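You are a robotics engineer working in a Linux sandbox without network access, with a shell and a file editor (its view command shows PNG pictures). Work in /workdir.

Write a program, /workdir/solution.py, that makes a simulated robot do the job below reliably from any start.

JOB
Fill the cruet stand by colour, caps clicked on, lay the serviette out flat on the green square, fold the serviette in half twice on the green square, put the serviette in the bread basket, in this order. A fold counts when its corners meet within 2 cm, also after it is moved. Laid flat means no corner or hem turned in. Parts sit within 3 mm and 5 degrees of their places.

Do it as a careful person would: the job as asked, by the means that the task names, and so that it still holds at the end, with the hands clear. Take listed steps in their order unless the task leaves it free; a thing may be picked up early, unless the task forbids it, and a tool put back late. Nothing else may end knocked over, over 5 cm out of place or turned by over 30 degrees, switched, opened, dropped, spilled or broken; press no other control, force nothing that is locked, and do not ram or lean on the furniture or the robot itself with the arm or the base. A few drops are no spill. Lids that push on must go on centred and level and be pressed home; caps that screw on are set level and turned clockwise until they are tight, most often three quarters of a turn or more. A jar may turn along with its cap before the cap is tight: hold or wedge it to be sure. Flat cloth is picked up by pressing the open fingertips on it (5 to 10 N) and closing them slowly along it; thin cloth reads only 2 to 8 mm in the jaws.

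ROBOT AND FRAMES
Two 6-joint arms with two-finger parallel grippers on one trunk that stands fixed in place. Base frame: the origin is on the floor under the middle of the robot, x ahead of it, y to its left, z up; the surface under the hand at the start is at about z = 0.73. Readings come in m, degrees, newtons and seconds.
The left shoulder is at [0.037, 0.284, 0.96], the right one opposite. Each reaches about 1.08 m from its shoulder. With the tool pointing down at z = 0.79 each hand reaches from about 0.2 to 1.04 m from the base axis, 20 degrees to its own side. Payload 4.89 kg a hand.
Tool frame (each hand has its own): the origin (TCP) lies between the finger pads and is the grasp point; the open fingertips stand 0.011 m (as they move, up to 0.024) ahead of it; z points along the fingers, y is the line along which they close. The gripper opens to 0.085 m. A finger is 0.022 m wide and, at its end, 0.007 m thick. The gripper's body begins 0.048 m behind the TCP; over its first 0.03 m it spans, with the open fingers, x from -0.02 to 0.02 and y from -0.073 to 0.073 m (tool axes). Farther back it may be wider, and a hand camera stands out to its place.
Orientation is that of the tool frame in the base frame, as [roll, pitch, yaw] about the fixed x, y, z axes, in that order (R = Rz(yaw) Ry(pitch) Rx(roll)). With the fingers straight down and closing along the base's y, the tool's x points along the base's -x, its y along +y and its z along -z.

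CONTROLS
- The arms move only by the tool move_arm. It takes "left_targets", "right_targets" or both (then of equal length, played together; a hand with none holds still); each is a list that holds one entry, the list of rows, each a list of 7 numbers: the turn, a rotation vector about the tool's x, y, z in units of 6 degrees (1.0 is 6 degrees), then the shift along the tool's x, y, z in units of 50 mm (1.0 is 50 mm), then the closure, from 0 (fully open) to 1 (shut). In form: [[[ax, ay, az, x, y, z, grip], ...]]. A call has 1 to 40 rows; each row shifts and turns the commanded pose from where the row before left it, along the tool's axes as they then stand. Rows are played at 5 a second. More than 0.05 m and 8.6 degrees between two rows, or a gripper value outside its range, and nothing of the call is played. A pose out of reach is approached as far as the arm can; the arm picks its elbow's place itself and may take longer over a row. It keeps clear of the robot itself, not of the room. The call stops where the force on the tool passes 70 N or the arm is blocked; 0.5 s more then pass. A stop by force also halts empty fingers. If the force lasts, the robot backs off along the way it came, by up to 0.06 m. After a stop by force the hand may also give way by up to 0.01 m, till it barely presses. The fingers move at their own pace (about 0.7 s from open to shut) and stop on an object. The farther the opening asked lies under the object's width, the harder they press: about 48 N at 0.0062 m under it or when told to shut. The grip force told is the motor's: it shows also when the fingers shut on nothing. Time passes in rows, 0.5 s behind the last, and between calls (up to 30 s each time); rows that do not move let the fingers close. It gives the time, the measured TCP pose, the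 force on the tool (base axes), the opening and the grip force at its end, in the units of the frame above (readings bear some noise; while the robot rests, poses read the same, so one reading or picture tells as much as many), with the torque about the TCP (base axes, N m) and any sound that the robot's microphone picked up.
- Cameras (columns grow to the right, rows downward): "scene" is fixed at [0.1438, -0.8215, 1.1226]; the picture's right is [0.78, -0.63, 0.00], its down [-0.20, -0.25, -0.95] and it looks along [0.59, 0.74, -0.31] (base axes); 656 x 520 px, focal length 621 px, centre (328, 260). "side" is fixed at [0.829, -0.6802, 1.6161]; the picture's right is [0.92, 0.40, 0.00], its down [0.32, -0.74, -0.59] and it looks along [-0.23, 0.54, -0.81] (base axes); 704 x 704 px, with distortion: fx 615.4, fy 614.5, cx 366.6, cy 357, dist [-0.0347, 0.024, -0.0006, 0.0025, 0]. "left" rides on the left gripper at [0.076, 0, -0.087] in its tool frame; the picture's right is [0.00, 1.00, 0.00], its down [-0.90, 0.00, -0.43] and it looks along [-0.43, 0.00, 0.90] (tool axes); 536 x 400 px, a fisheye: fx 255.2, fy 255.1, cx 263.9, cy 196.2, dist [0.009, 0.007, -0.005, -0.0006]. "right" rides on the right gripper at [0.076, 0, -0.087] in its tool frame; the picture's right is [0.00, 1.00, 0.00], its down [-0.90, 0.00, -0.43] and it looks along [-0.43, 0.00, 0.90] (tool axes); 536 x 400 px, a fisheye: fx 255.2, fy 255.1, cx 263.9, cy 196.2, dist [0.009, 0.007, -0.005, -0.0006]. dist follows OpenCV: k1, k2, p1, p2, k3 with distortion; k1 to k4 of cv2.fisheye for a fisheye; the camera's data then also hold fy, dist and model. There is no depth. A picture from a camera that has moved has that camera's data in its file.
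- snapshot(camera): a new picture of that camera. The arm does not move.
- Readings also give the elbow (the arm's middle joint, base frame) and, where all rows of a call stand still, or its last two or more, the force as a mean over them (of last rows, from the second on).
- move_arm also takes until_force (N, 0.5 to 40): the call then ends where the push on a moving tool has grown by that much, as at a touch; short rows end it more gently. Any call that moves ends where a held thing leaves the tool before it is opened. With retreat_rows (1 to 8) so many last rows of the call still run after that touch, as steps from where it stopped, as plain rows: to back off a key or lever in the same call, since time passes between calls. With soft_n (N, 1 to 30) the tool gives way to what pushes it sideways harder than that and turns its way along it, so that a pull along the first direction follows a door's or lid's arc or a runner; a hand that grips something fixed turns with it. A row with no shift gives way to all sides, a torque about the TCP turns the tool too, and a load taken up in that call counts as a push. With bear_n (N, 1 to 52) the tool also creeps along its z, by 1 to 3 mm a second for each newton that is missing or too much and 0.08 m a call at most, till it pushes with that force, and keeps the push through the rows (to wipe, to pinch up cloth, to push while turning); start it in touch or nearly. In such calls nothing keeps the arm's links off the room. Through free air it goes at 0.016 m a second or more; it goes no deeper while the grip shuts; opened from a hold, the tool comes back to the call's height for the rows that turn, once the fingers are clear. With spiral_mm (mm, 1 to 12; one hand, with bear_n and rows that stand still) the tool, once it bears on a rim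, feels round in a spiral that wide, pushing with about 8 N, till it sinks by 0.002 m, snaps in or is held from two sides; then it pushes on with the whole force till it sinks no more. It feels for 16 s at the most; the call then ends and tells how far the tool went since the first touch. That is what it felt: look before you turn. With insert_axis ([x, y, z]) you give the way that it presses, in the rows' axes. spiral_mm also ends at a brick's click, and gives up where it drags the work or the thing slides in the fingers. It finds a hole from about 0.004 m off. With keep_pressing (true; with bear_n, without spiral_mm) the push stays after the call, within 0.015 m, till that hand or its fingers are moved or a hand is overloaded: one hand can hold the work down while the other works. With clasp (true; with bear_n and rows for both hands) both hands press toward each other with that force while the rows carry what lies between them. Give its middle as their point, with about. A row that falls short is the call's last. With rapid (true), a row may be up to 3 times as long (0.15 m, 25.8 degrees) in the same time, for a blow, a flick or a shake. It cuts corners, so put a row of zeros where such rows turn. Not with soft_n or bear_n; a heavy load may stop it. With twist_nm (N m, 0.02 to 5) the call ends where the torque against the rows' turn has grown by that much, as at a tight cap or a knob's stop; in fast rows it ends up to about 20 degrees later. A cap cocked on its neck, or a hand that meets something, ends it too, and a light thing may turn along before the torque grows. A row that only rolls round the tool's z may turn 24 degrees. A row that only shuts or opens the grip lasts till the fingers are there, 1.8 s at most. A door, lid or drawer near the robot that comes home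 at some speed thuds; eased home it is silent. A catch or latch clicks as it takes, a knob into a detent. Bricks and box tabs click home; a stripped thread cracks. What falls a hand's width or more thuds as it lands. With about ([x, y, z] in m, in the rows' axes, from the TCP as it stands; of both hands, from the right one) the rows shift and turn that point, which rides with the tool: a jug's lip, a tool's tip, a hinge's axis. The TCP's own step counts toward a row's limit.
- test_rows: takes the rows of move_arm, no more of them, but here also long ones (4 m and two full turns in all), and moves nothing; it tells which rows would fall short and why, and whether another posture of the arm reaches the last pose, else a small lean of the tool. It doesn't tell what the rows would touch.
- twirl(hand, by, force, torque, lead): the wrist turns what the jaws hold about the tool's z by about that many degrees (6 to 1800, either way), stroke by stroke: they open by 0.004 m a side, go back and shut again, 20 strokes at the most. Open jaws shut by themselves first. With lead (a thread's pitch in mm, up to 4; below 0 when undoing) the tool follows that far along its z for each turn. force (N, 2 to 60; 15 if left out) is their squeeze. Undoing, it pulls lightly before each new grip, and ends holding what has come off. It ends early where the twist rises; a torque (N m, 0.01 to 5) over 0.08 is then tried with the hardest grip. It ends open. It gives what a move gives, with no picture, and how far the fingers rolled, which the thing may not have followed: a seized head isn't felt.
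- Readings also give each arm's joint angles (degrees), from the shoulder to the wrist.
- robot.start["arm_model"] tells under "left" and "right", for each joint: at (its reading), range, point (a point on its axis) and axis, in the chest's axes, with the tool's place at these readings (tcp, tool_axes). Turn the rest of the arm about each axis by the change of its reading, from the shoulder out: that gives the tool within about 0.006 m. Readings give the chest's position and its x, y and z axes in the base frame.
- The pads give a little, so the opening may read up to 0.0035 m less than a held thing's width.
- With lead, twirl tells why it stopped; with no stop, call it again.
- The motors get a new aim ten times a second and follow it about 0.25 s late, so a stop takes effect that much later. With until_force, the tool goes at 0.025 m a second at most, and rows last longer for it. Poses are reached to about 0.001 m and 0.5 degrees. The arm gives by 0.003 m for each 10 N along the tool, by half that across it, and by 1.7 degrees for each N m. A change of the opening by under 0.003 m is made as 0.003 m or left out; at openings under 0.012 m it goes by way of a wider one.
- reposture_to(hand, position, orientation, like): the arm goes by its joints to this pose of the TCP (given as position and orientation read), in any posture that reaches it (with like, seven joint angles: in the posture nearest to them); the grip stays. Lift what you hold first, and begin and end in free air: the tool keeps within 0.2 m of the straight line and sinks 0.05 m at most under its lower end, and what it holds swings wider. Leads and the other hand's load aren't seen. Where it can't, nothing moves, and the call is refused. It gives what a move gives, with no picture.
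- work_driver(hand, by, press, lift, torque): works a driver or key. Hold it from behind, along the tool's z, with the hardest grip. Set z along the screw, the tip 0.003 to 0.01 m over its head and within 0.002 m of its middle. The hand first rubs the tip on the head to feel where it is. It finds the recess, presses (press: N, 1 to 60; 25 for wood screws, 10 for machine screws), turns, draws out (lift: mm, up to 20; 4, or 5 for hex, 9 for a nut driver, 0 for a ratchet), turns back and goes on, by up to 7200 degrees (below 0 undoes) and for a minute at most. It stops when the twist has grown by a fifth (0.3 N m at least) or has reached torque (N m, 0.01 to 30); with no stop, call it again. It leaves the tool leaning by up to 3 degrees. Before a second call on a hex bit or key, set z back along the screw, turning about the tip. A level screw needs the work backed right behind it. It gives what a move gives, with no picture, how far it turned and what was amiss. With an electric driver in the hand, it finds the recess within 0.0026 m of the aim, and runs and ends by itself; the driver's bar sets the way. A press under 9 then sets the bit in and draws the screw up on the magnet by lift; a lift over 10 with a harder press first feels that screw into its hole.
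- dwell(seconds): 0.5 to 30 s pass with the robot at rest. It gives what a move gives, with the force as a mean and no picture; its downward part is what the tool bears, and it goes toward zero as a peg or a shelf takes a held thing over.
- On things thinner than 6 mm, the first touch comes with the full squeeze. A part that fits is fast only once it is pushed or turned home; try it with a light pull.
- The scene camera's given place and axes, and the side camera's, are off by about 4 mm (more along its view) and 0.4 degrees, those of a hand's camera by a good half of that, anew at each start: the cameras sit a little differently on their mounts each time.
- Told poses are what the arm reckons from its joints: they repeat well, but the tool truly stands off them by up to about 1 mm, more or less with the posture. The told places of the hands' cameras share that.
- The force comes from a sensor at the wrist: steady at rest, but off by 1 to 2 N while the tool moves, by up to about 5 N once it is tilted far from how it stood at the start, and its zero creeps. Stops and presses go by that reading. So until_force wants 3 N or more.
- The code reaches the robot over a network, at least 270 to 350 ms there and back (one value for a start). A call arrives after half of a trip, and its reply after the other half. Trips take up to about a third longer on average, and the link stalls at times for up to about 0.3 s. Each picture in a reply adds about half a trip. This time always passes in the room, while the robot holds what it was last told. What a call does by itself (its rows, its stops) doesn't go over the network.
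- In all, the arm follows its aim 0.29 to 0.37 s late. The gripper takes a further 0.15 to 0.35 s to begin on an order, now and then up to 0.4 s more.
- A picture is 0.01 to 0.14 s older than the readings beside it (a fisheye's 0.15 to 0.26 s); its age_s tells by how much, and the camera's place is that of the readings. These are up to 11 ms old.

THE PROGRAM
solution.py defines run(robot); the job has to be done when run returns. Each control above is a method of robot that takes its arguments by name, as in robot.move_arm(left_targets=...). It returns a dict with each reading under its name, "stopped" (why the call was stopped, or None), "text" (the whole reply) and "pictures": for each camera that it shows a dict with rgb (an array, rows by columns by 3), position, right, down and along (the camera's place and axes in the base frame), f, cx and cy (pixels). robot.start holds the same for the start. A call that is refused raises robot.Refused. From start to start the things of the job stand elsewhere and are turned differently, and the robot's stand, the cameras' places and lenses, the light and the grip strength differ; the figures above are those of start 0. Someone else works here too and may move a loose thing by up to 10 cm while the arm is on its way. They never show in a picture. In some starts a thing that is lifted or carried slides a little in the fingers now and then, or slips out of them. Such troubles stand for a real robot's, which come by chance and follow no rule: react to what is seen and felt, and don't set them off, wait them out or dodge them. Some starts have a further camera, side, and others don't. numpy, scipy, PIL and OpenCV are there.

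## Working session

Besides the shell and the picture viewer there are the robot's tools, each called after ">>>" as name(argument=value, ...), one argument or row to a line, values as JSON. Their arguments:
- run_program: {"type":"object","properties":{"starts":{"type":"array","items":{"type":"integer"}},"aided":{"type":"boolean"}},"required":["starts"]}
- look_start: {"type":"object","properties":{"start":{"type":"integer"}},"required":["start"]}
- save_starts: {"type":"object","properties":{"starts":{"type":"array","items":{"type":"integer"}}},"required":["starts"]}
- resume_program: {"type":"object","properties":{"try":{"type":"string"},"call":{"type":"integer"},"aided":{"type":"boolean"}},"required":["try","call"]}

Start 0 reads:
clock: 0.0
left_position: [0.5907, 0.1945, 1.0774]
left_orientation: [180.0, 0.0, -180.0]
left_ft_force: [0.0, 0.0, 0.0]
left_wrist_torque: [0.0, 0.0, 0.0]
left_grip_width: 0.0852
left_grip_force: 0.0
left_joint angles: [9.6, 9.9, 0.0, 88.8, 98.7, 90.0, 9.5]
left_elbow: [0.1309, 0.4011, 1.379]
right_position: [0.5435, -0.382, 1.0734]
right_orientation: [-179.8, 0.1, 180.0]
right_ft_force: [0.0, 0.0, 0.0]
right_wrist_torque: [0.0, 0.0, 0.0]
right_grip_width: 0.0852
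right_grip_force: 0.1
right_joint angles: [-11.4, -2.7, 0.0, 102.8, 100.3, 90.1, -11.4]
right_elbow: [0.0421, -0.4092, 1.385]
chest position: [0.0001, -0.0, 0.96]
chest axes: [[1.0, -0.0002, 0.0], [0.0002, 1.0, 0.0], [0.0, 0.0, 1.0]]
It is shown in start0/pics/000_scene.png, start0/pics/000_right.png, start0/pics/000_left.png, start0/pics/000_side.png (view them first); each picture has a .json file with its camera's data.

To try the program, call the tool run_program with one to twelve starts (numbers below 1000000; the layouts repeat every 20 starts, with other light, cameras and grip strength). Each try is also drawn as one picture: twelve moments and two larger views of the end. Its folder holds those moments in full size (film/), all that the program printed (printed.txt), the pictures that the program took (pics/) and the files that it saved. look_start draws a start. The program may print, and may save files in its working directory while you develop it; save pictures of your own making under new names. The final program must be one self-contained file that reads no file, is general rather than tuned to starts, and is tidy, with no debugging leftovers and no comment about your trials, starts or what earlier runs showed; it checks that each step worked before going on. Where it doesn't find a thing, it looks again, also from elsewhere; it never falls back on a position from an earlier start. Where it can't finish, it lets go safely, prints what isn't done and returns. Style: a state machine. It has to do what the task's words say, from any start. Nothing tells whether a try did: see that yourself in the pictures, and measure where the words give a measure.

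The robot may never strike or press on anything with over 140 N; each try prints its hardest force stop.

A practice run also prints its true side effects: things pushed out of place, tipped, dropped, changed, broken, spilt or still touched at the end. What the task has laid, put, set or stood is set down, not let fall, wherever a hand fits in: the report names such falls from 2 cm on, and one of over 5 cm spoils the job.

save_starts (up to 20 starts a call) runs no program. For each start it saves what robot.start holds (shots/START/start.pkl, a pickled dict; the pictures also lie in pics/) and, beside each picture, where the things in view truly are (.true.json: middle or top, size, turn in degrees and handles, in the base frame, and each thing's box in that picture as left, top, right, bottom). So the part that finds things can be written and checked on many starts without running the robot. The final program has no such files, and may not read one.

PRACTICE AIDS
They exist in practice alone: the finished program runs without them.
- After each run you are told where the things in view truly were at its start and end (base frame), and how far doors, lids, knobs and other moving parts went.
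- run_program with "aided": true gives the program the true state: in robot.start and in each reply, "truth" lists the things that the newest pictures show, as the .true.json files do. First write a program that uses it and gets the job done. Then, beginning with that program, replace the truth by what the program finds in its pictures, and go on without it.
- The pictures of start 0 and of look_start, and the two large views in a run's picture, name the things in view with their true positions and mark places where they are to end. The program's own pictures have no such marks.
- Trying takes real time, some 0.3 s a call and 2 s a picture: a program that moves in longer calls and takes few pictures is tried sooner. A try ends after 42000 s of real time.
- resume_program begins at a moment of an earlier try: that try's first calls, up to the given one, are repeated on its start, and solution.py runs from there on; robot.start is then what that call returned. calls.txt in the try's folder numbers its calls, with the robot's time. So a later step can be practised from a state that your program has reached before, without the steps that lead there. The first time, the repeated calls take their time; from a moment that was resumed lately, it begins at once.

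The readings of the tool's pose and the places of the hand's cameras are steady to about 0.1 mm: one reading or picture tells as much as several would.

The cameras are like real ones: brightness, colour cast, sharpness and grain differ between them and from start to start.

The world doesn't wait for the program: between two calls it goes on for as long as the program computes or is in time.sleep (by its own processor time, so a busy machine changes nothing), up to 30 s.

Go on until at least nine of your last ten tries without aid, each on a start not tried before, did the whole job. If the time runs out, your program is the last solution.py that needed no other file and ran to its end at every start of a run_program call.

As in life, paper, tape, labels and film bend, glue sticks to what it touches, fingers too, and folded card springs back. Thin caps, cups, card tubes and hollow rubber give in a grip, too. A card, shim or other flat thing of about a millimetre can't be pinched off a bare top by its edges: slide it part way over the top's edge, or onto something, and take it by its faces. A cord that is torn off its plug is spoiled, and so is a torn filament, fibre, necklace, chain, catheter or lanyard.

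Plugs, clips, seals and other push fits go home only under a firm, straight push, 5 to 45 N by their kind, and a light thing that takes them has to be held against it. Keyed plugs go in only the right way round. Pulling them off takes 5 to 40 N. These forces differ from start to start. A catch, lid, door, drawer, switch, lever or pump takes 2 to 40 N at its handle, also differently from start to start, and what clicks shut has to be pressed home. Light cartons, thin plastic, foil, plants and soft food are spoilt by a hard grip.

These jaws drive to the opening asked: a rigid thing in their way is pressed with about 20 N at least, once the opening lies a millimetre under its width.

```bash
cd /workdir; ls -laR . | head -60; cat start0/pics/*.json | head -200
```

```text
.:
total 16
drwxr-xr-x  4 agent agent 4096 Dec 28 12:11 .
drwxr-xr-x 22 root  root  4096 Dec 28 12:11 ..
drwxr-xr-x  2 agent agent 4096 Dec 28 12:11 pics
drwxr-xr-x  3 agent agent 4096 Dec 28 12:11 start0

./pics:
total 8
drwxr-xr-x 2 agent agent 4096 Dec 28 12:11 .
drwxr-xr-x 4 agent agent 4096 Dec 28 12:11 ..

./start0:
total 12
drwxr-xr-x 3 agent agent 4096 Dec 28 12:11 .
drwxr-xr-x 4 agent agent 4096 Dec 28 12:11 ..
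drwxr-xr-x 2 agent agent 4096 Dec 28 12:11 pics

./start0/pics:
total 1944
drwxr-xr-x 2 agent agent   4096 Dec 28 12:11 .
drwxr-xr-x 3 agent agent   4096 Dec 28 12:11 ..
-rw-r--r-- 1 agent agent    262 Jan  1  1970 000_left.json
-rw-r--r-- 1 agent agent 343153 Jan  1  1970 000_left.png
-rw-r--r-- 1 agent agent    268 Jan  1  1970 000_right.json
-rw-r--r-- 1 agent agent 314448 Jan  1  1970 000_right.png
-rw-r--r-- 1 agent agent    198 Jan  1  1970 000_scene.json
-rw-r--r-- 1 agent agent 568383 Jan  1  1970 000_scene.png
-rw-r--r-- 1 agent agent    275 Jan  1  1970 000_side.json
-rw-r--r-- 1 agent agent 736989 Jan  1  1970 000_side.png
{"position": [0.515, 0.1948, 1.164], "right": [-0.0004, 1.0, 0.0009], "down": [0.9024, -0.0, 0.431], "along": [0.431, 0.0009, -0.9024], "f": 255.2, "cx": 263.9, "cy": 196.2, "fy": 255.1, "dist": [0.009, 0.007, -0.005, -0.0006], "model": "fisheye", "age_s": 0.21}{"position": [0.468, -0.382, 1.1602], "right": [-0.0005, 1.0, -0.0017], "down": [0.902, 0.0011, 0.4318], "along": [0.4318, -0.0013, -0.902], "f": 255.2, "cx": 263.9, "cy": 196.2, "fy": 255.1, "dist": [0.009, 0.007, -0.005, -0.0006], "model": "fisheye", "age_s": 0.242}{"position": [0.1438, -0.8215, 1.1226], "right": [0.7797, -0.6262, 0.0], "down": [-0.197, -0.2453, -0.9492], "along": [0.5944, 0.7401, -0.3146], "f": 621.0, "cx": 328.0, "cy": 260.0, "age_s": 0.088}{"position": [0.829, -0.6802, 1.6161], "right": [0.9172, 0.3984, 0.0], "down": [0.3222, -0.7418, -0.5882], "along": [-0.2343, 0.5395, -0.8087], "f": 615.4, "cx": 366.6, "cy": 357.0, "fy": 614.5, "dist": [-0.0347, 0.024, -0.0006, 0.0025, 0], "model": "radial", "age_s": 0.105}
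```

View /workdir/start0/pics/000_scene.png

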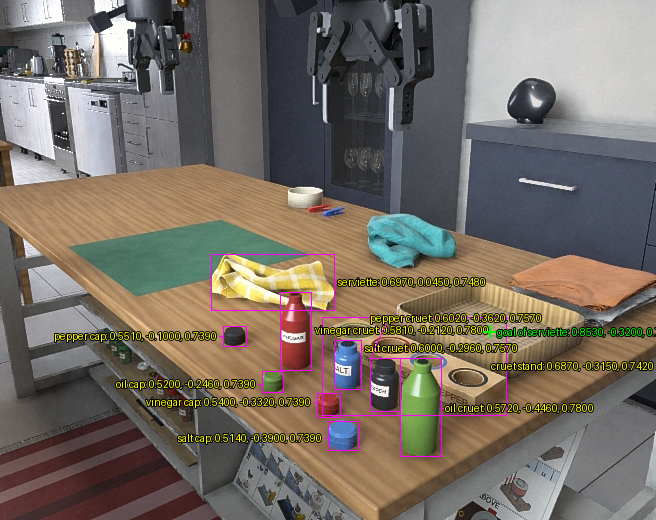

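View /workdir/start0/pics/000_side.png

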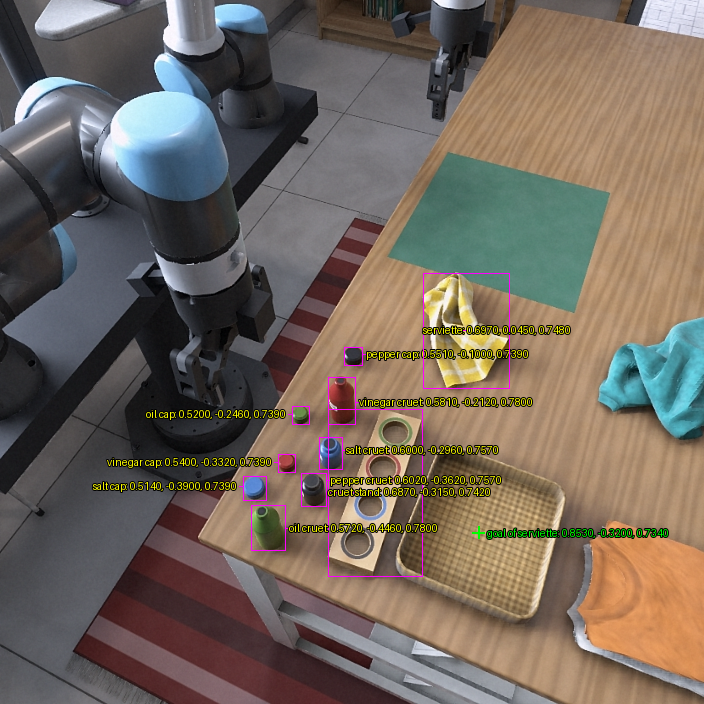

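View /workdir/start0/pics/000_left.png

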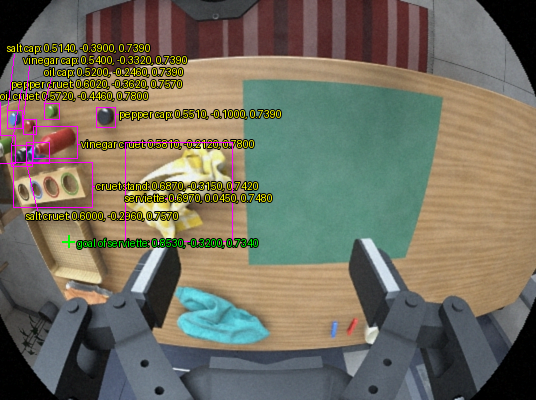

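View /workdir/start0/pics/000_right.png

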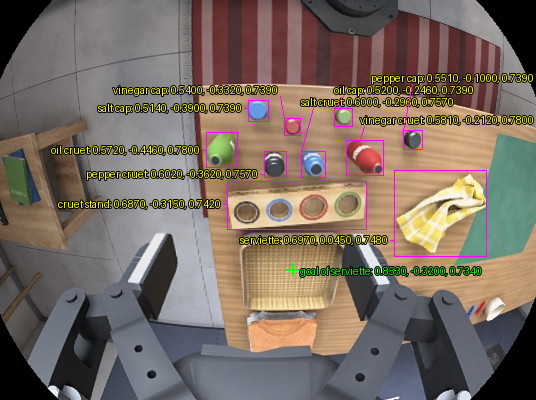

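>>> save_starts(
  starts=[0,1,2,3,4,5,6,7,8,9,10,11,12,13,14,15,16,17,18,19],
)

```text
shots/0: start.pkl, pics/000_scene.true.json, pics/000_right.true.json, pics/000_left.true.json, pics/000_side.true.json
shots/1: start.pkl, pics/000_scene.true.json, pics/000_right.true.json, pics/000_left.true.json, pics/000_side.true.json
shots/2: start.pkl, pics/000_scene.true.json, pics/000_right.true.json, pics/000_left.true.json, pics/000_side.true.json
shots/3: start.pkl, pics/000_scene.true.json, pics/000_right.true.json, pics/000_left.true.json, pics/000_side.true.json
shots/4: start.pkl, pics/000_scene.true.json, pics/000_right.true.json, pics/000_left.true.json, pics/000_side.true.json
shots/5: start.pkl, pics/000_scene.true.json, pics/000_right.true.json, pics/000_left.true.json, pics/000_side.true.json
shots/6: start.pkl, pics/000_scene.true.json, pics/000_right.true.json, pics/000_left.true.json, pics/000_side.true.json
shots/7: start.pkl, pics/000_scene.true.json, pics/000_right.true.json, pics/000_left.true.json, pics/000_side.true.json
shots/8: start.pkl, pics/000_scene.true.json, pics/000_right.true.json, pics/000_left.true.json, pics/000_side.true.json
shots/9: start.pkl, pics/000_scene.true.json, pics/000_right.true.json, pics/000_left.true.json, pics/000_side.true.json
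shots/10: start.pkl, pics/000_scene.true.json, pics/000_right.true.json, pics/000_left.true.json, pics/000_side.true.json
shots/11: start.pkl, pics/000_scene.true.json, pics/000_right.true.json, pics/000_left.true.json, pics/000_side.true.json
shots/12: start.pkl, pics/000_scene.true.json, pics/000_right.true.json, pics/000_left.true.json, pics/000_side.true.json
shots/13: start.pkl, pics/000_scene.true.json, pics/000_right.true.json, pics/000_left.true.json, pics/000_side.true.json
shots/14: start.pkl, pics/000_scene.true.json, pics/000_right.true.json, pics/000_left.true.json, pics/000_side.true.json
shots/15: start.pkl, pics/000_scene.true.json, pics/000_right.true.json, pics/000_left.true.json, pics/000_side.true.json
shots/16: start.pkl, pics/000_scene.true.json, pics/000_right.true.json, pics/000_left.true.json, pics/000_side.true.json
shots/17: start.pkl, pics/000_scene.true.json, pics/000_right.true.json, pics/000_left.true.json, pics/000_side.true.json
shots/18: start.pkl, pics/000_scene.true.json, pics/000_right.true.json, pics/000_left.true.json, pics/000_side.true.json
shots/19: start.pkl, pics/000_scene.true.json, pics/000_right.true.json, pics/000_left.true.json, pics/000_side.true.json
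```

```bash
cd /workdir; nproc; free -g; python3 -c "import cv2, numpy, scipy, sys; print(cv2.__version__, numpy.__version__, scipy.__version__, sys.version)"; pip list 2>/dev/null; which gcc g++ cc
```

```text
2
               total        used        free      shared  buff/cache   available
Mem:               3           0           3           0           0           3
Swap:              0           0           0
4.12.0 2.3.5 1.16.1 3.13.15 (main, Aug  5 2026, 12:25:43) [GCC 15.3.0]which: no gcc in (/usr/local/sbin:/usr/local/bin:/usr/sbin:/usr/bin:/sbin:/bin)
which: no g++ in (/usr/local/sbin:/usr/local/bin:/usr/sbin:/usr/bin:/sbin:/bin)
which: no cc in (/usr/local/sbin:/usr/local/bin:/usr/sbin:/usr/bin:/sbin:/bin)
```

```bash
cd /workdir; ls -R shots/0 shots/1; cat shots/0/pics/000_right.true.json; python3 -c "
import pickle
d=pickle.load(open('shots/0/start.pkl','rb'))
for k,v in d.items():
    if k=='pictures':
        for c,p in v.items(): print(c,{kk:(vv.shape if hasattr(vv,'shape') else vv) for kk,vv in p.items()})
    else: print(k,repr(v))
"
```

```text
shots/0:
pics
start.pkl

shots/0/pics:
000_left.json
000_left.png
000_left.true.json
000_right.json
000_right.png
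000_right.true.json
000_scene.json
000_scene.png
000_scene.true.json
000_side.json
000_side.png
000_side.true.json

shots/1:
pics
start.pkl

shots/1/pics:
000_left.json
000_left.png
000_left.true.json
000_right.json
000_right.png
000_right.true.json
000_scene.json
000_scene.png
000_scene.true.json
000_side.json
000_side.png
000_side.true.json
{"time_s": 0.0, "things": [{"name": "cruet stand", "centre": [0.687, -0.315, 0.742], "size": [0.256, 0.068, 0.024], "yaw": -85.0, "tilt": 0, "foot_top_z": [0.73, 0.754], "box": [227, 181, 366, 229]}, {"name": "oil cruet", "centre": [0.572, -0.446, 0.78], "size": [0.04, 0.04, 0.1], "yaw": 171.0, "tilt": 0, "foot_top_z": [0.73, 0.83], "box": [206, 132, 237, 167]}, {"name": "vinegar cruet", "centre": [0.581, -0.212, 0.78], "size": [0.04, 0.04, 0.1], "yaw": -50.0, "tilt": 0, "foot_top_z": [0.73, 0.83], "box": [346, 140, 383, 175]}, {"name": "salt cruet", "centre": [0.6, -0.296, 0.757], "size": [0.034, 0.034, 0.055], "yaw": -78.0, "tilt": 0, "foot_top_z": [0.73, 0.785], "box": [301, 151, 325, 177]}, {"name": "pepper cruet", "centre": [0.602, -0.362, 0.757], "size": [0.034, 0.034, 0.055], "yaw": -83.0, "tilt": 0, "foot_top_z": [0.73, 0.785], "box": [264, 151, 286, 177]}, {"name": "oil cap", "centre": [0.52, -0.246, 0.739], "size": [0.026, 0.026, 0.018], "yaw": -112.0, "tilt": 0, "foot_top_z": [0.73, 0.748], "box": [334, 108, 352, 126]}, {"name": "vinegar cap", "centre": [0.54, -0.332, 0.739], "size": [0.026, 0.026, 0.018], "yaw": -131.0, "tilt": 0, "foot_top_z": [0.73, 0.748], "box": [284, 118, 300, 135]}, {"name": "salt cap", "centre": [0.514, -0.39, 0.739], "size": [0.032, 0.032, 0.018], "yaw": 83.0, "tilt": 0, "foot_top_z": [0.73, 0.748], "box": [248, 100, 268, 121]}, {"name": "pepper cap", "centre": [0.551, -0.1, 0.739], "size": [0.032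, 0.032, 0.018], "yaw": 47.0, "tilt": 0, "foot_top_z": [0.73, 0.748], "box": [403, 130, 422, 149]}, {"name": "serviette", "centre": [0.697, 0.045, 0.748], "corners": [[0.803, 0.01, 0.746], [0.682, 0.138, 0.755], [0.615, 0.086, 0.734], [0.724, -0.096, 0.732]], "top_z": 0.787, "own_corners": [[0.68, 0.114, 0.731], [0.627, 0.055, 0.731], [0.745, -0.075, 0.731], [0.783, 0.071, 0.731]], "lies_open": 0.28, "box": [394, 170, 486, 256]}, {"name": "green square", "top": [0.7, 0.35, 0.73], "size": [0.38, 0.38], "yaw": -90.0}, {"name": "basket", "top": [0.853, -0.32, 0.734], "size": [0.202, 0.192], "yaw": -90.0}]}stopped None
text 'clock: 0.0\nleft_position: [0.5907, 0.1945, 1.0774]\nleft_orientation: [180.0, 0.0, -180.0]\nleft_ft_force: [0.0, 0.0, 0.0]\nleft_wrist_torque: [0.0, 0.0, 0.0]\nleft_grip_width: 0.0852\nleft_grip_force: 0.0\nleft_joint angles: [9.6, 9.9, 0.0, 88.8, 98.7, 90.0, 9.5]\nleft_elbow: [0.1309, 0.4011, 1.379]\nright_position: [0.5435, -0.382, 1.0734]\nright_orientation: [-179.8, 0.1, 180.0]\nright_ft_force: [0.0, 0.0, 0.0]\nright_wrist_torque: [0.0, 0.0, 0.0]\nright_grip_width: 0.0852\nright_grip_force: 0.1\nright_joint angles: [-11.4, -2.7, 0.0, 102.8, 100.3, 90.1, -11.4]\nright_elbow: [0.0421, -0.4092, 1.385]\nchest position: [0.0001, -0.0, 0.96]\nchest axes: [[1.0, -0.0002, 0.0], [0.0002, 1.0, 0.0], [0.0, 0.0, 1.0]]'
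clock 0.0
left_position [0.5907, 0.1945, 1.0774]
left_orientation [180.0, 0.0, -180.0]
left_ft_force [0.0, 0.0, 0.0]
left_wrist_torque [0.0, 0.0, 0.0]
left_grip_width 0.0852
left_grip_force 0.0
left_joint angles [9.6, 9.9, 0.0, 88.8, 98.7, 90.0, 9.5]
left_elbow [0.1309, 0.4011, 1.379]
right_position [0.5435, -0.382, 1.0734]
right_orientation [-179.8, 0.1, 180.0]
right_ft_force [0.0, 0.0, 0.0]
right_wrist_torque [0.0, 0.0, 0.0]
right_grip_width 0.0852
right_grip_force 0.1
right_joint angles [-11.4, -2.7, 0.0, 102.8, 100.3, 90.1, -11.4]
right_elbow [0.0421, -0.4092, 1.385]
chest position [0.0001, -0.0, 0.96]
chest axes [[1.0, -0.0002, 0.0], [0.0002, 1.0, 0.0], [0.0, 0.0, 1.0]]
scene {'position': (3,), 'right': (3,), 'down': (3,), 'along': (3,), 'f': 621.0, 'cx': 328.0, 'cy': 260.0, 'age_s': 0.088, 'rgb': (520, 656, 3)}
right {'position': (3,), 'right': (3,), 'down': (3,), 'along': (3,), 'f': 255.2, 'cx': 263.9, 'cy': 196.2, 'fy': 255.1, 'dist': (4,), 'model': 'fisheye', 'age_s': 0.242, 'rgb': (400, 536, 3)}
left {'position': (3,), 'right': (3,), 'down': (3,), 'along': (3,), 'f': 255.2, 'cx': 263.9, 'cy': 196.2, 'fy': 255.1, 'dist': (4,), 'model': 'fisheye', 'age_s': 0.21, 'rgb': (400, 536, 3)}
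side {'position': (3,), 'right': (3,), 'down': (3,), 'along': (3,), 'f': 615.4, 'cx': 366.6, 'cy': 357.0, 'fy': 614.5, 'dist': (5,), 'model': 'radial', 'age_s': 0.105, 'rgb': (704, 704, 3)}
arm_model {'left': {'at': [9.56, 9.9, 0.0, 88.8, 98.72, 89.99, 9.55], 'range': [[-170.0, 170.0], [-95.0, 112.0], [0.0, 0.0], [2.0, 164.0], [-66.0, 273.0], [-170.0, 170.0], [-175.0, 175.0]], 'point': [[0.06, 0.42, 0.0], [0.0371, 0.2839, 0.0], [0.0371, 0.2839, 0.0], [0.1309, 0.401, 0.4187], [0.513, 0.3366, 0.3593], [0.4919, 0.2113, 0.3593], [0.5905, 0.1947, 0.2594]], 'axis': [[0.0, 0.0, -1.0], [0.1661, 0.9861, 0.0], [0.0, 0.0, 0.0], [0.1661, 0.9861, 0.0], [-0.1661, -0.9861, 0.0], [0.9861, -0.1661, 0.0003], [-0.0002, 0.0002, 1.0]], 'slides': [False, False, False, False, False, False, False], 'tcp': [0.5906, 0.1947, 0.1173], 'tool_axes': [[-1.0, 0.0002, -0.0002], [0.0002, 1.0, -0.0002], [0.0002, -0.0002, -1.0]]}, 'right': {'at': [-11.44, -2.67, 0.0, 102.84, 100.26, 90.14, -11.45], 'range': [[-170.0, 170.0], [-95.0, 112.0], [0.0, 0.0], [2.0, 164.0], [-66.0, 273.0], [-170.0, 170.0], [-175.0, 175.0]], 'point': [[0.06, -0.42, 0.0], [0.0874, -0.2847, 0.0], [0.0874, -0.2847, 0.0], [0.042, -0.4092, 0.4245], [0.4202, -0.4858, 0.3553], [0.4454, -0.3613, 0.3553], [0.5435, -0.3814, 0.2555]], 'axis': [[0.0, 0.0, 1.0], [0.1984, 0.9801, 0.0], [0.0, 0.0, 0.0], [0.1984, 0.9801, 0.0], [-0.1984, -0.9801, 0.0], [-0.9801, 0.1984, -0.0016], [0.0011, -0.0027, -1.0]], 'slides': [False, False, False, False, False, False, False], 'tcp': [0.5436, -0.3818, 0.1134], 'tool_axes': [[-1.0, -0.0001, -0.0011], [-0.0001, 1.0, -0.0027], [0.0011, -0.0027, -1.0]]}}
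```

```bash
cd /workdir; cat > /tmp/sum.py <<'E'
import pickle, json, glob, numpy as np, cv2
for s in range(20):
    d=pickle.load(open(f'shots/{s}/start.pkl','rb'))
    T={}
    for f in glob.glob(f'shots/{s}/pics/*.true.json'):
        for t in json.load(open(f))['things']: T[t['name']]=t
    print('==',s,'L',d['left_position'],d['left_orientation'],'R',d['right_position'],d['right_orientation'],d['chest position'], [k for k in d if isinstance(d[k],dict) and 'rgb' in d[k]], d['scene']['position'], d['scene']['rgb'].shape, d['left']['rgb'].shape, d['left']['f'])
    for n,t in T.items():
        t=dict(t); t.pop('box',None); t.pop('name')
        print('   ',n,' '.join(f'{k}={v}' for k,v in t.items() if k not in('corners','tilt')))
E
python3 /tmp/sum.py
```

```text
Traceback (most recent call last):
  File "/tmp/sum.py", line 7, in <module>
    print('==',s,'L',d['left_position'],d['left_orientation'],'R',d['right_position'],d['right_orientation'],d['chest position'], [k for k in d if isinstance(d[k],dict) and 'rgb' in d[k]], d['scene']['position'], d['scene']['rgb'].shape, d['left']['rgb'].shape, d['left']['f'])
                                                                                                                                                                                             ~^^^^^^^^^
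KeyError: 'scene'
```

```bash
cd /workdir; sed -i "s/\[k for k in d if isinstance(d\[k\],dict) and 'rgb' in d\[k\]\]/list(d['pictures'])/; s/d\['scene'\]/d['pictures']['scene']/g; s/d\['left'\]/d['pictures']['left']/g" /tmp/sum.py; python3 /tmp/sum.py > /tmp/sum.txt; grep == /tmp/sum.txt; grep -v == /tmp/sum.txt | grep -E "stand|square|basket|serviette" | sed 's/own_corners=.*\]\] //' | sort -s -k1,2 
```

```text
== 0 L [0.5907, 0.1945, 1.0774] [180.0, 0.0, -180.0] R [0.5435, -0.382, 1.0734] [-179.8, 0.1, 180.0] [0.0001, -0.0, 0.96] ['scene', 'right', 'left', 'side'] [ 0.1438 -0.8215  1.1226] (520, 656, 3) (400, 536, 3) 255.2
== 1 L [0.6266, 0.1424, 0.9826] [180.0, 0.0, 180.0] R [0.4755, -0.3825, 1.0373] [-179.8, 0.1, -180.0] [0.0001, 0.0, 0.9598] ['scene', 'right', 'left', 'side'] [ 0.462  -0.9515  1.2662] (520, 656, 3) (400, 536, 3) 255.2
== 2 L [0.6457, 0.0401, 1.0014] [180.0, 0.0, 180.0] R [0.4364, -0.5462, 0.9764] [-179.9, 0.0, 179.9] [-0.0, -0.0, 0.96] ['scene', 'right', 'left', 'side'] [ 1.6203 -0.0612  1.2088] (520, 656, 3) (400, 536, 3) 255.2
== 3 L [0.5531, 0.0907, 1.0505] [-180.0, 0.0, -180.0] R [0.6198, -0.4869, 1.0513] [180.0, 0.0, 179.9] [-0.0002, 0.0001, 0.9599] ['scene', 'right', 'left', 'side'] [ 0.0912 -0.8653  1.2576] (520, 656, 3) (400, 536, 3) 255.2
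== 4 L [0.5516, 0.1, 0.9967] [180.0, 0.0, -180.0] R [0.5772, -0.4909, 0.9821] [-180.0, 0.1, 179.9] [-0.0001, 0.0001, 0.9602] ['scene', 'right', 'left', 'side'] [1.4307 0.4411 1.1217] (520, 656, 3) (400, 536, 3) 255.2
== 5 L [0.5597, 0.03, 1.0243] [-180.0, 0.0, -180.0] R [0.444, -0.4617, 1.0339] [180.0, 0.0, 179.9] [0.0001, 0.0002, 0.9601] ['scene', 'right', 'left', 'side'] [ 0.9646 -0.9691  1.2558] (520, 656, 3) (400, 536, 3) 255.2
== 6 L [0.5601, -0.0181, 0.9975] [-179.9, 0.1, 180.0] R [0.4237, -0.4997, 1.0785] [-179.8, 0.1, -179.9] [0.0002, 0.0002, 0.9598] ['scene', 'right', 'left', 'side'] [ 0.3982 -1.3903  1.2492] (520, 656, 3) (400, 536, 3) 255.2
== 7 L [0.6458, 0.0343, 0.9754] [-180.0, 0.0, -180.0] R [0.4205, -0.4311, 0.9731] [179.8, 0.1, 179.8] [-0.0001, 0.0001, 0.9601] ['scene', 'right', 'left', 'side'] [1.5263 0.2842 1.2989] (520, 656, 3) (400, 536, 3) 255.2
== 8 L [0.5578, 0.0543, 1.0316] [-180.0, 0.0, 180.0] R [0.5051, -0.3292, 0.9912] [180.0, -0.1, 179.8] [-0.0, -0.0001, 0.9599] ['scene', 'right', 'left', 'side'] [1.7025 0.6246 1.3579] (520, 656, 3) (400, 536, 3) 255.2
== 9 L [0.6265, 0.0244, 1.0016] [-180.0, 0.0, 179.6] R [0.4669, -0.5833, 1.0438] [-179.9, 0.1, -179.9] [0.0, 0.0, 0.96] ['scene', 'right', 'left', 'side'] [ 0.1575 -0.967   1.2626] (520, 656, 3) (400, 536, 3) 255.2
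== 10 L [0.5607, 0.025, 1.0259] [-180.0, 0.1, 180.0] R [0.5725, -0.4758, 0.9817] [180.0, 0.1, -180.0] [0.0, -0.0001, 0.9598] ['scene', 'right', 'left', 'side'] [0.6882 0.9056 1.2821] (520, 656, 3) (400, 536, 3) 255.2
== 11 L [0.6195, -0.0137, 0.9875] [179.9, -0.1, -180.0] R [0.5311, -0.4152, 0.9964] [179.9, -0.1, -179.9] [0.0001, -0.0001, 0.9597] ['scene', 'right', 'left', 'side'] [ 1.9046 -0.1103  1.3688] (520, 656, 3) (400, 536, 3) 255.2
== 12 L [0.5573, 0.0607, 1.0688] [-180.0, 0.0, 180.0] R [0.4686, -0.4422, 0.9979] [180.0, 0.0, -180.0] [0.0001, 0.0001, 0.96] ['scene', 'right', 'left', 'side'] [ 0.0801 -0.8854  1.1383] (520, 656, 3) (400, 536, 3) 255.2
== 13 L [0.5587, 0.0462, 1.041] [-180.0, -0.1, -179.9] R [0.471, -0.3918, 0.9731] [-179.9, 0.1, 179.9] [0.0001, -0.0, 0.9599] ['scene', 'right', 'left', 'side'] [0.952  0.9315 1.0771] (520, 656, 3) (400, 536, 3) 255.2
== 14 L [0.5584, 0.0405, 1.0767] [-180.0, 0.0, -180.0] R [0.4809, -0.3736, 1.0685] [-180.0, 0.0, 180.0] [0.0001, -0.0, 0.9599] ['scene', 'right', 'left', 'side'] [ 1.4062 -0.6706  1.1589] (520, 656, 3) (400, 536, 3) 255.2
== 15 L [0.5573, 0.0525, 1.0371] [179.9, 0.0, 179.9] R [0.6502, -0.4419, 1.0383] [-180.0, 0.0, -180.0] [-0.0, -0.0, 0.96] ['scene', 'right', 'left', 'side'] [-0.1468 -1.1308  1.2566] (520, 656, 3) (400, 536, 3) 255.2
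== 16 L [0.5605, -0.0122, 1.0126] [-180.0, 0.1, -180.0] R [0.4936, -0.5112, 1.0232] [-179.9, 0.1, 180.0] [0.0002, 0.0002, 0.96] ['scene', 'right', 'left', 'side'] [ 1.4731 -0.4555  1.2229] (520, 656, 3) (400, 536, 3) 255.2
== 17 L [0.643, 0.0707, 0.9993] [180.0, 0.0, -180.0] R [0.4933, -0.4207, 1.024] [180.0, 0.0, 180.0] [-0.0001, 0.0, 0.96] ['scene', 'right', 'left', 'side'] [-0.0545 -0.8585  1.2053] (520, 656, 3) (400, 536, 3) 255.2
== 18 L [0.5376, 0.1584, 1.0317] [180.0, 0.0, -180.0] R [0.5126, -0.3808, 1.0082] [180.0, 0.0, 180.0] [-0.0001, 0.0, 0.9601] ['scene', 'right', 'left', 'side'] [ 0.4815 -0.9624  1.1359] (520, 656, 3) (400, 536, 3) 255.2
== 19 L [0.6441, 0.0569, 1.005] [180.0, 0.1, 179.9] R [0.6082, -0.5046, 1.0586] [-180.0, 0.0, 179.9] [-0.0001, -0.0, 0.96] ['scene', 'right', 'left', 'side'] [ 0.3643 -1.0091  1.2482] (520, 656, 3) (400, 536, 3) 255.2
    basket top=[0.738, -0.437, 0.734] size=[0.202, 0.192] yaw=-96.0
    basket top=[0.744, -0.415, 0.734] size=[0.202, 0.192] yaw=-90.0
    basket top=[0.748, -0.366, 0.734] size=[0.202, 0.192] yaw=-93.0
    basket top=[0.753, -0.37, 0.734] size=[0.202, 0.192] yaw=-90.0
    basket top=[0.753, -0.37, 0.734] size=[0.202, 0.192] yaw=-90.0
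    basket top=[0.753, -0.428, 0.734] size=[0.202, 0.192] yaw=-91.0
    basket top=[0.753, -0.37, 0.734] size=[0.202, 0.192] yaw=-90.0
    basket top=[0.753, -0.42, 0.734] size=[0.202, 0.192] yaw=-90.0
    basket top=[0.753, -0.32, 0.734] size=[0.202, 0.192] yaw=-90.0
    basket top=[0.803, -0.47, 0.734] size=[0.202, 0.192] yaw=-90.0
    basket top=[0.803, -0.42, 0.734] size=[0.202, 0.192] yaw=-90.0
    basket top=[0.803, -0.42, 0.734] size=[0.202, 0.192] yaw=-90.0
    basket top=[0.852, -0.431, 0.734] size=[0.202, 0.192] yaw=-90.0
    basket top=[0.852, -0.261, 0.734] size=[0.202, 0.192] yaw=-91.0
    basket top=[0.853, -0.32, 0.734] size=[0.202, 0.192] yaw=-90.0
    basket top=[0.853, -0.37, 0.734] size=[0.202, 0.192] yaw=-90.0
    basket top=[0.853, -0.52, 0.734] size=[0.202, 0.192] yaw=-90.0
    basket top=[0.853, -0.42, 0.734] size=[0.202, 0.192] yaw=-90.0
    basket top=[0.853, -0.42, 0.734] size=[0.202, 0.192] yaw=-90.0
    basket top=[0.853, -0.42, 0.734] size=[0.202, 0.192] yaw=-90.0
    bread basket centre=[0.753, -0.37, 0.75] size=[0.21, 0.2, 0.04] yaw=-90.0 foot_top_z=[0.73, 0.77]
    bread basket centre=[0.753, -0.37, 0.75] size=[0.21, 0.2, 0.04] yaw=-90.0 foot_top_z=[0.73, 0.77]
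    bread basket centre=[0.753, -0.37, 0.75] size=[0.21, 0.2, 0.04] yaw=-90.0 foot_top_z=[0.73, 0.77]
    bread basket centre=[0.852, -0.431, 0.75] size=[0.21, 0.2, 0.04] yaw=-90.0 foot_top_z=[0.73, 0.77]
    bread basket centre=[0.803, -0.42, 0.75] size=[0.21, 0.2, 0.04] yaw=-90.0 foot_top_z=[0.73, 0.77]
    bread basket centre=[0.748, -0.366, 0.75] size=[0.21, 0.2, 0.04] yaw=-93.0 foot_top_z=[0.73, 0.77]
    bread basket centre=[0.738, -0.437, 0.75] size=[0.21, 0.2, 0.04] yaw=-96.0 foot_top_z=[0.73, 0.77]
    bread basket centre=[0.753, -0.42, 0.75] size=[0.21, 0.2, 0.04] yaw=-90.0 foot_top_z=[0.73, 0.77]
    bread basket centre=[0.753, -0.32, 0.75] size=[0.21, 0.2, 0.04] yaw=-90.0 foot_top_z=[0.73, 0.77]
    bread basket centre=[0.744, -0.415, 0.75] size=[0.21, 0.2, 0.04] yaw=-90.0 foot_top_z=[0.73, 0.77]
    cruet stand centre=[0.687, -0.315, 0.742] size=[0.256, 0.068, 0.024] yaw=-85.0 foot_top_z=[0.73, 0.754]
    cruet stand centre=[0.68, -0.388, 0.742] size=[0.256, 0.068, 0.024] yaw=-97.0 foot_top_z=[0.73, 0.754]
    cruet stand centre=[0.695, -0.538, 0.742] size=[0.256, 0.068, 0.024] yaw=-92.0 foot_top_z=[0.73, 0.754]
    cruet stand centre=[0.596, -0.388, 0.742] size=[0.256, 0.068, 0.024] yaw=-87.0 foot_top_z=[0.73, 0.754]
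    cruet stand centre=[0.59, -0.396, 0.742] size=[0.256, 0.068, 0.024] yaw=83.0 foot_top_z=[0.73, 0.754]
    cruet stand centre=[0.704, -0.418, 0.742] size=[0.256, 0.068, 0.024] yaw=90.0 foot_top_z=[0.73, 0.754]
    cruet stand centre=[0.595, -0.428, 0.742] size=[0.256, 0.068, 0.024] yaw=-93.0 foot_top_z=[0.73, 0.754]
    cruet stand centre=[0.699, -0.435, 0.742] size=[0.256, 0.068, 0.024] yaw=-90.0 foot_top_z=[0.73, 0.754]
    cruet stand centre=[0.601, -0.344, 0.742] size=[0.256, 0.068, 0.024] yaw=-89.0 foot_top_z=[0.73, 0.754]
    cruet stand centre=[0.641, -0.484, 0.742] size=[0.256, 0.068, 0.024] yaw=-86.0 foot_top_z=[0.73, 0.754]
    cruet stand centre=[0.702, -0.417, 0.742] size=[0.256, 0.068, 0.024] yaw=-90.0 foot_top_z=[0.73, 0.754]
    cruet stand centre=[0.643, -0.407, 0.742] size=[0.256, 0.068, 0.024] yaw=-87.0 foot_top_z=[0.73, 0.754]
    cruet stand centre=[0.698, -0.404, 0.742] size=[0.256, 0.068, 0.024] yaw=-91.0 foot_top_z=[0.73, 0.754]
    cruet stand centre=[0.695, -0.385, 0.742] size=[0.256, 0.068, 0.024] yaw=-89.0 foot_top_z=[0.73, 0.754]
    cruet stand centre=[0.653, -0.423, 0.742] size=[0.256, 0.068, 0.024] yaw=-90.0 foot_top_z=[0.73, 0.754]
    cruet stand centre=[0.586, -0.369, 0.742] size=[0.256, 0.068, 0.024] yaw=-87.0 foot_top_z=[0.73, 0.754]
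    cruet stand centre=[0.57, -0.478, 0.742] size=[0.256, 0.068, 0.024] yaw=-90.0 foot_top_z=[0.73, 0.754]
    cruet stand centre=[0.592, -0.423, 0.742] size=[0.256, 0.068, 0.024] yaw=-88.0 foot_top_z=[0.73, 0.754]
    cruet stand centre=[0.586, -0.313, 0.742] size=[0.256, 0.068, 0.024] yaw=-97.0 foot_top_z=[0.73, 0.754]
    cruet stand centre=[0.59, -0.438, 0.742] size=[0.256, 0.068, 0.024] yaw=-88.0 foot_top_z=[0.73, 0.754]
    green square top=[0.7, 0.35, 0.73] size=[0.38, 0.38] yaw=-90.0
    green square top=[0.7, 0.3, 0.73] size=[0.38, 0.38] yaw=-90.0
    green square top=[0.7, 0.15, 0.73] size=[0.38, 0.38] yaw=-90.0
    green square top=[0.6, 0.3, 0.73] size=[0.38, 0.38] yaw=-90.0
    green square top=[0.6, 0.3, 0.73] size=[0.38, 0.38] yaw=-90.0
    green square top=[0.7, 0.25, 0.73] size=[0.38, 0.38] yaw=-90.0
    green square top=[0.6, 0.25, 0.73] size=[0.38, 0.38] yaw=-90.0
    green square top=[0.7, 0.25, 0.73] size=[0.38, 0.38] yaw=-90.0
    green square top=[0.6, 0.3, 0.73] size=[0.38, 0.38] yaw=-90.0
    green square top=[0.65, 0.2, 0.73] size=[0.38, 0.38] yaw=-90.0
    green square top=[0.7, 0.25, 0.73] size=[0.38, 0.38] yaw=-90.0
    green square top=[0.65, 0.25, 0.73] size=[0.38, 0.38] yaw=-90.0
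    green square top=[0.7, 0.25, 0.73] size=[0.38, 0.38] yaw=-90.0
    green square top=[0.7, 0.3, 0.73] size=[0.38, 0.38] yaw=-90.0
    green square top=[0.65, 0.25, 0.73] size=[0.38, 0.38] yaw=-90.0
    green square top=[0.6, 0.3, 0.73] size=[0.38, 0.38] yaw=-90.0
    green square top=[0.6, 0.2, 0.73] size=[0.38, 0.38] yaw=-90.0
    green square top=[0.6, 0.25, 0.73] size=[0.38, 0.38] yaw=-90.0
    green square top=[0.6, 0.35, 0.73] size=[0.38, 0.38] yaw=-90.0
    green square top=[0.6, 0.25, 0.73] size=[0.38, 0.38] yaw=-90.0
    serviette centre=[0.513, -0.049, 0.746] top_z=0.788 lies_open=0.3
    serviette centre=[0.549, -0.018, 0.745] top_z=0.784 lies_open=0.33
    serviette centre=[0.564, -0.033, 0.746] top_z=0.792 lies_open=0.37
    serviette centre=[0.564, -0.155, 0.746] top_z=0.781 lies_open=0.31
    serviette centre=[0.564, -0.082, 0.747] top_z=0.784 lies_open=0.34
    serviette centre=[0.571, -0.112, 0.746] top_z=0.782 lies_open=0.34
    serviette centre=[0.571, -0.003, 0.746] top_z=0.786 lies_open=0.31
    serviette centre=[0.581, -0.085, 0.747] top_z=0.788 lies_open=0.3
    serviette centre=[0.583, -0.019, 0.747] top_z=0.783 lies_open=0.3
    serviette centre=[0.59, -0.09, 0.746] top_z=0.781 lies_open=0.32
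    serviette centre=[0.613, -0.109, 0.746] top_z=0.78 lies_open=0.37
    serviette centre=[0.629, -0.142, 0.746] top_z=0.781 lies_open=0.35
    serviette centre=[0.633, -0.05, 0.747] top_z=0.783 lies_open=0.31
    serviette centre=[0.655, -0.082, 0.746] top_z=0.783 lies_open=0.31
    serviette centre=[0.657, -0.065, 0.747] top_z=0.785 lies_open=0.31
    serviette centre=[0.666, -0.072, 0.746] top_z=0.782 lies_open=0.35
    serviette centre=[0.671, -0.053, 0.746] top_z=0.781 lies_open=0.31
    serviette centre=[0.677, -0.117, 0.745] top_z=0.779 lies_open=0.33
    serviette centre=[0.697, 0.045, 0.748] top_z=0.787 lies_open=0.28
    serviette centre=[0.698, -0.195, 0.746] top_z=0.781 lies_open=0.32
```

```bash
cd /workdir; cat > /tmp/mont.py <<'E'
import pickle, numpy as np, cv2, sys
def mont(cam, ss, out, cols, scale=1):
    ims=[]
    for s in ss:
        d=pickle.load(open(f'shots/{s}/start.pkl','rb'))
        im=d['pictures'][cam]['rgb'][:,:,::-1].copy()
        im=cv2.resize(im,None,fx=scale,fy=scale,interpolation=cv2.INTER_AREA)
        cv2.putText(im,str(s),(5,25),0,0.9,(0,255,255),2); ims.append(im)
    h=max(i.shape[0] for i in ims); w=max(i.shape[1] for i in ims)
    ims=[cv2.copyMakeBorder(i,0,h-i.shape[0],0,w-i.shape[1],0) for i in ims]
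    cv2.imwrite(out,np.vstack([np.hstack(ims[i:i+cols]) for i in range(0,len(ims),cols)]))
mont('side',range(0,6),'/tmp/a.png',3,0.85)
mont('side',range(6,12),'/tmp/b.png',3,0.85)
mont('right',range(0,12),'/tmp/c.png',3)
mont('left',range(0,12),'/tmp/d.png',3)
mont('right',range(11,20),'/tmp/e.png',3)
mont('left',range(11,20),'/tmp/f.png',3)
E
python3 /tmp/mont.py; grep -E "cruet |cap|==" /tmp/sum.txt | grep -v stand | cut -c1-90 | awk '{printf "%s %s %s %s| ", $1,$2,$3,$4} /pepper cap/{print ""}' | sed 's/centre=//g'; grep -E "cruet |cap" /tmp/sum.txt | grep -o "size=[^]]*" | sort | uniq -c
```

```text
== 0 L [0.5907,| oil cruet [0.572, -0.446,| vinegar cruet [0.581, -0.212,| salt cruet [0.6, -0.296,| pepper cruet [0.602, -0.362,| oil cap [0.52, -0.246,| vinegar cap [0.54, -0.332,| salt cap [0.514, -0.39,| pepper cap [0.551, -0.1,| 
== 1 L [0.6266,| oil cruet [0.595, -0.475,| vinegar cruet [0.588, -0.243,| salt cruet [0.552, -0.298,| pepper cruet [0.595, -0.4,| oil cap [0.534, -0.352,| vinegar cap [0.521, -0.443,| salt cap [0.537, -0.5,| pepper cap [0.514, -0.108,| 
== 2 L [0.6457,| oil cruet [0.563, -0.619,| vinegar cruet [0.61, -0.413,| salt cruet [0.603, -0.481,| pepper cruet [0.555, -0.543,| oil cap [0.612, -0.537,| vinegar cap [0.542, -0.388,| salt cap [0.499, -0.615,| pepper cap [0.516, -0.312,| 
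== 3 L [0.5531,| oil cruet [0.492, -0.487,| vinegar cruet [0.462, -0.246,| salt cruet [0.508, -0.314,| pepper cruet [0.472, -0.406,| oil cap [0.451, -0.324,| vinegar cap [0.397, -0.378,| salt cap [0.422, -0.468,| pepper cap [0.456, -0.158,| 
== 4 L [0.5516,| oil cruet [0.478, -0.477,| vinegar cruet [0.465, -0.205,| salt cruet [0.505, -0.348,| pepper cruet [0.461, -0.405,| oil cap [0.492, -0.282,| vinegar cap [0.416, -0.305,| salt cap [0.414, -0.464,| pepper cap [0.448, -0.147,| 
== 5 L [0.5597,| oil cruet [0.601, -0.533,| vinegar cruet [0.518, -0.257,| salt cruet [0.612, -0.398,| pepper cruet [0.622, -0.463,| oil cap [0.493, -0.369,| vinegar cap [0.553, -0.431,| salt cap [0.51, -0.543,| pepper cap [0.567, -0.322,| 
== 6 L [0.5601,| oil cruet [0.502, -0.518,| vinegar cruet [0.5, -0.297,| salt cruet [0.506, -0.378,| pepper cruet [0.482, -0.454,| oil cap [0.45, -0.362,| vinegar cap [0.4, -0.486,| salt cap [0.392, -0.54,| pepper cap [0.446, -0.202,| 
== 7 L [0.6458,| oil cruet [0.58, -0.533,| vinegar cruet [0.6, -0.296,| salt cruet [0.596, -0.36,| pepper cruet [0.549, -0.432,| oil cap [0.514, -0.29,| vinegar cap [0.532, -0.374,| salt cap [0.502, -0.526,| pepper cap [0.532, -0.212,| 
== 8 L [0.5578,| oil cruet [0.52, -0.473,| vinegar cruet [0.448, -0.131,| salt cruet [0.507, -0.303,| pepper cruet [0.511, -0.383,| oil cap [0.446, -0.274,| vinegar cap [0.456, -0.394,| salt cap [0.45, -0.468,| pepper cap [0.462, -0.213,| 
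== 9 L [0.6265,| oil cruet [0.525, -0.561,| vinegar cruet [0.475, -0.366,| salt cruet [0.538, -0.411,| pepper cruet [0.519, -0.501,| oil cap [0.471, -0.434,| vinegar cap [0.454, -0.482,| salt cap [0.443, -0.551,| pepper cap [0.503, -0.189,| 
== 10 L [0.5607,| oil cruet [0.612, -0.517,| vinegar cruet [0.557, -0.21,| salt cruet [0.605, -0.306,| pepper cruet [0.634, -0.41,| oil cap [0.575, -0.392,| vinegar cap [0.567, -0.454,| salt cap [0.493, -0.504,| pepper cap [0.518, -0.327,| 
== 11 L [0.6195,| oil cruet [0.552, -0.534,| vinegar cruet [0.521, -0.27,| salt cruet [0.553, -0.371,| pepper cruet [0.557, -0.461,| oil cap [0.466, -0.241,| vinegar cap [0.446, -0.474,| salt cap [0.489, -0.529,| pepper cap [0.471, -0.13,| 
== 12 L [0.5573,| oil cruet [0.611, -0.53,| vinegar cruet [0.556, -0.257,| salt cruet [0.608, -0.38,| pepper cruet [0.576, -0.465,| oil cap [0.532, -0.342,| vinegar cap [0.509, -0.39,| salt cap [0.517, -0.501,| pepper cap [0.474, -0.28,| 
== 13 L [0.5587,| oil cruet [0.604, -0.479,| vinegar cruet [0.528, -0.258,| salt cruet [0.599, -0.286,| pepper cruet [0.603, -0.396,| oil cap [0.535, -0.315,| vinegar cap [0.54, -0.371,| salt cap [0.535, -0.507,| pepper cap [0.539, -0.146,| 
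== 14 L [0.5584,| oil cruet [0.521, -0.503,| vinegar cruet [0.487, -0.199,| salt cruet [0.528, -0.315,| pepper cruet [0.577, -0.467,| oil cap [0.516, -0.38,| vinegar cap [0.58, -0.385,| salt cap [0.459, -0.564,| pepper cap [0.464, -0.33,| 
== 15 L [0.5573,| oil cruet [0.487, -0.492,| vinegar cruet [0.45, -0.142,| salt cruet [0.456, -0.23,| pepper cruet [0.509, -0.335,| oil cap [0.408, -0.33,| vinegar cap [0.426, -0.386,| salt cap [0.496, -0.399,| pepper cap [0.381, -0.181,| 
== 16 L [0.5605,| oil cruet [0.493, -0.563,| vinegar cruet [0.469, -0.367,| salt cruet [0.483, -0.443,| pepper cruet [0.495, -0.5,| oil cap [0.417, -0.423,| vinegar cap [0.424, -0.519,| salt cap [0.41, -0.621,| pepper cap [0.419, -0.293,| 
== 17 L [0.643,| oil cruet [0.494, -0.539,| vinegar cruet [0.49, -0.323,| salt cruet [0.483, -0.39,| pepper cruet [0.439, -0.473,| oil cap [0.402, -0.355,| vinegar cap [0.415, -0.417,| salt cap [0.392, -0.557,| pepper cap [0.418, -0.261,| 
== 18 L [0.5376,| oil cruet [0.47, -0.45,| vinegar cruet [0.419, -0.154,| salt cruet [0.481, -0.242,| pepper cruet [0.481, -0.309,| oil cap [0.411, -0.315,| vinegar cap [0.493, -0.359,| salt cap [0.392, -0.414,| pepper cap [0.415, -0.244,| 
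== 19 L [0.6441,| oil cruet [0.504, -0.514,| vinegar cruet [0.42, -0.265,| salt cruet [0.516, -0.305,| pepper cruet [0.468, -0.364,| oil cap [0.411, -0.344,| vinegar cap [0.408, -0.469,| salt cap [0.47, -0.426,| pepper cap [0.446, -0.163,| 
     40 size=[0.026, 0.026, 0.018
     40 size=[0.032, 0.032, 0.018
     40 size=[0.034, 0.034, 0.055
     40 size=[0.04, 0.04, 0.1
     20 size=[0.256, 0.068, 0.024
```

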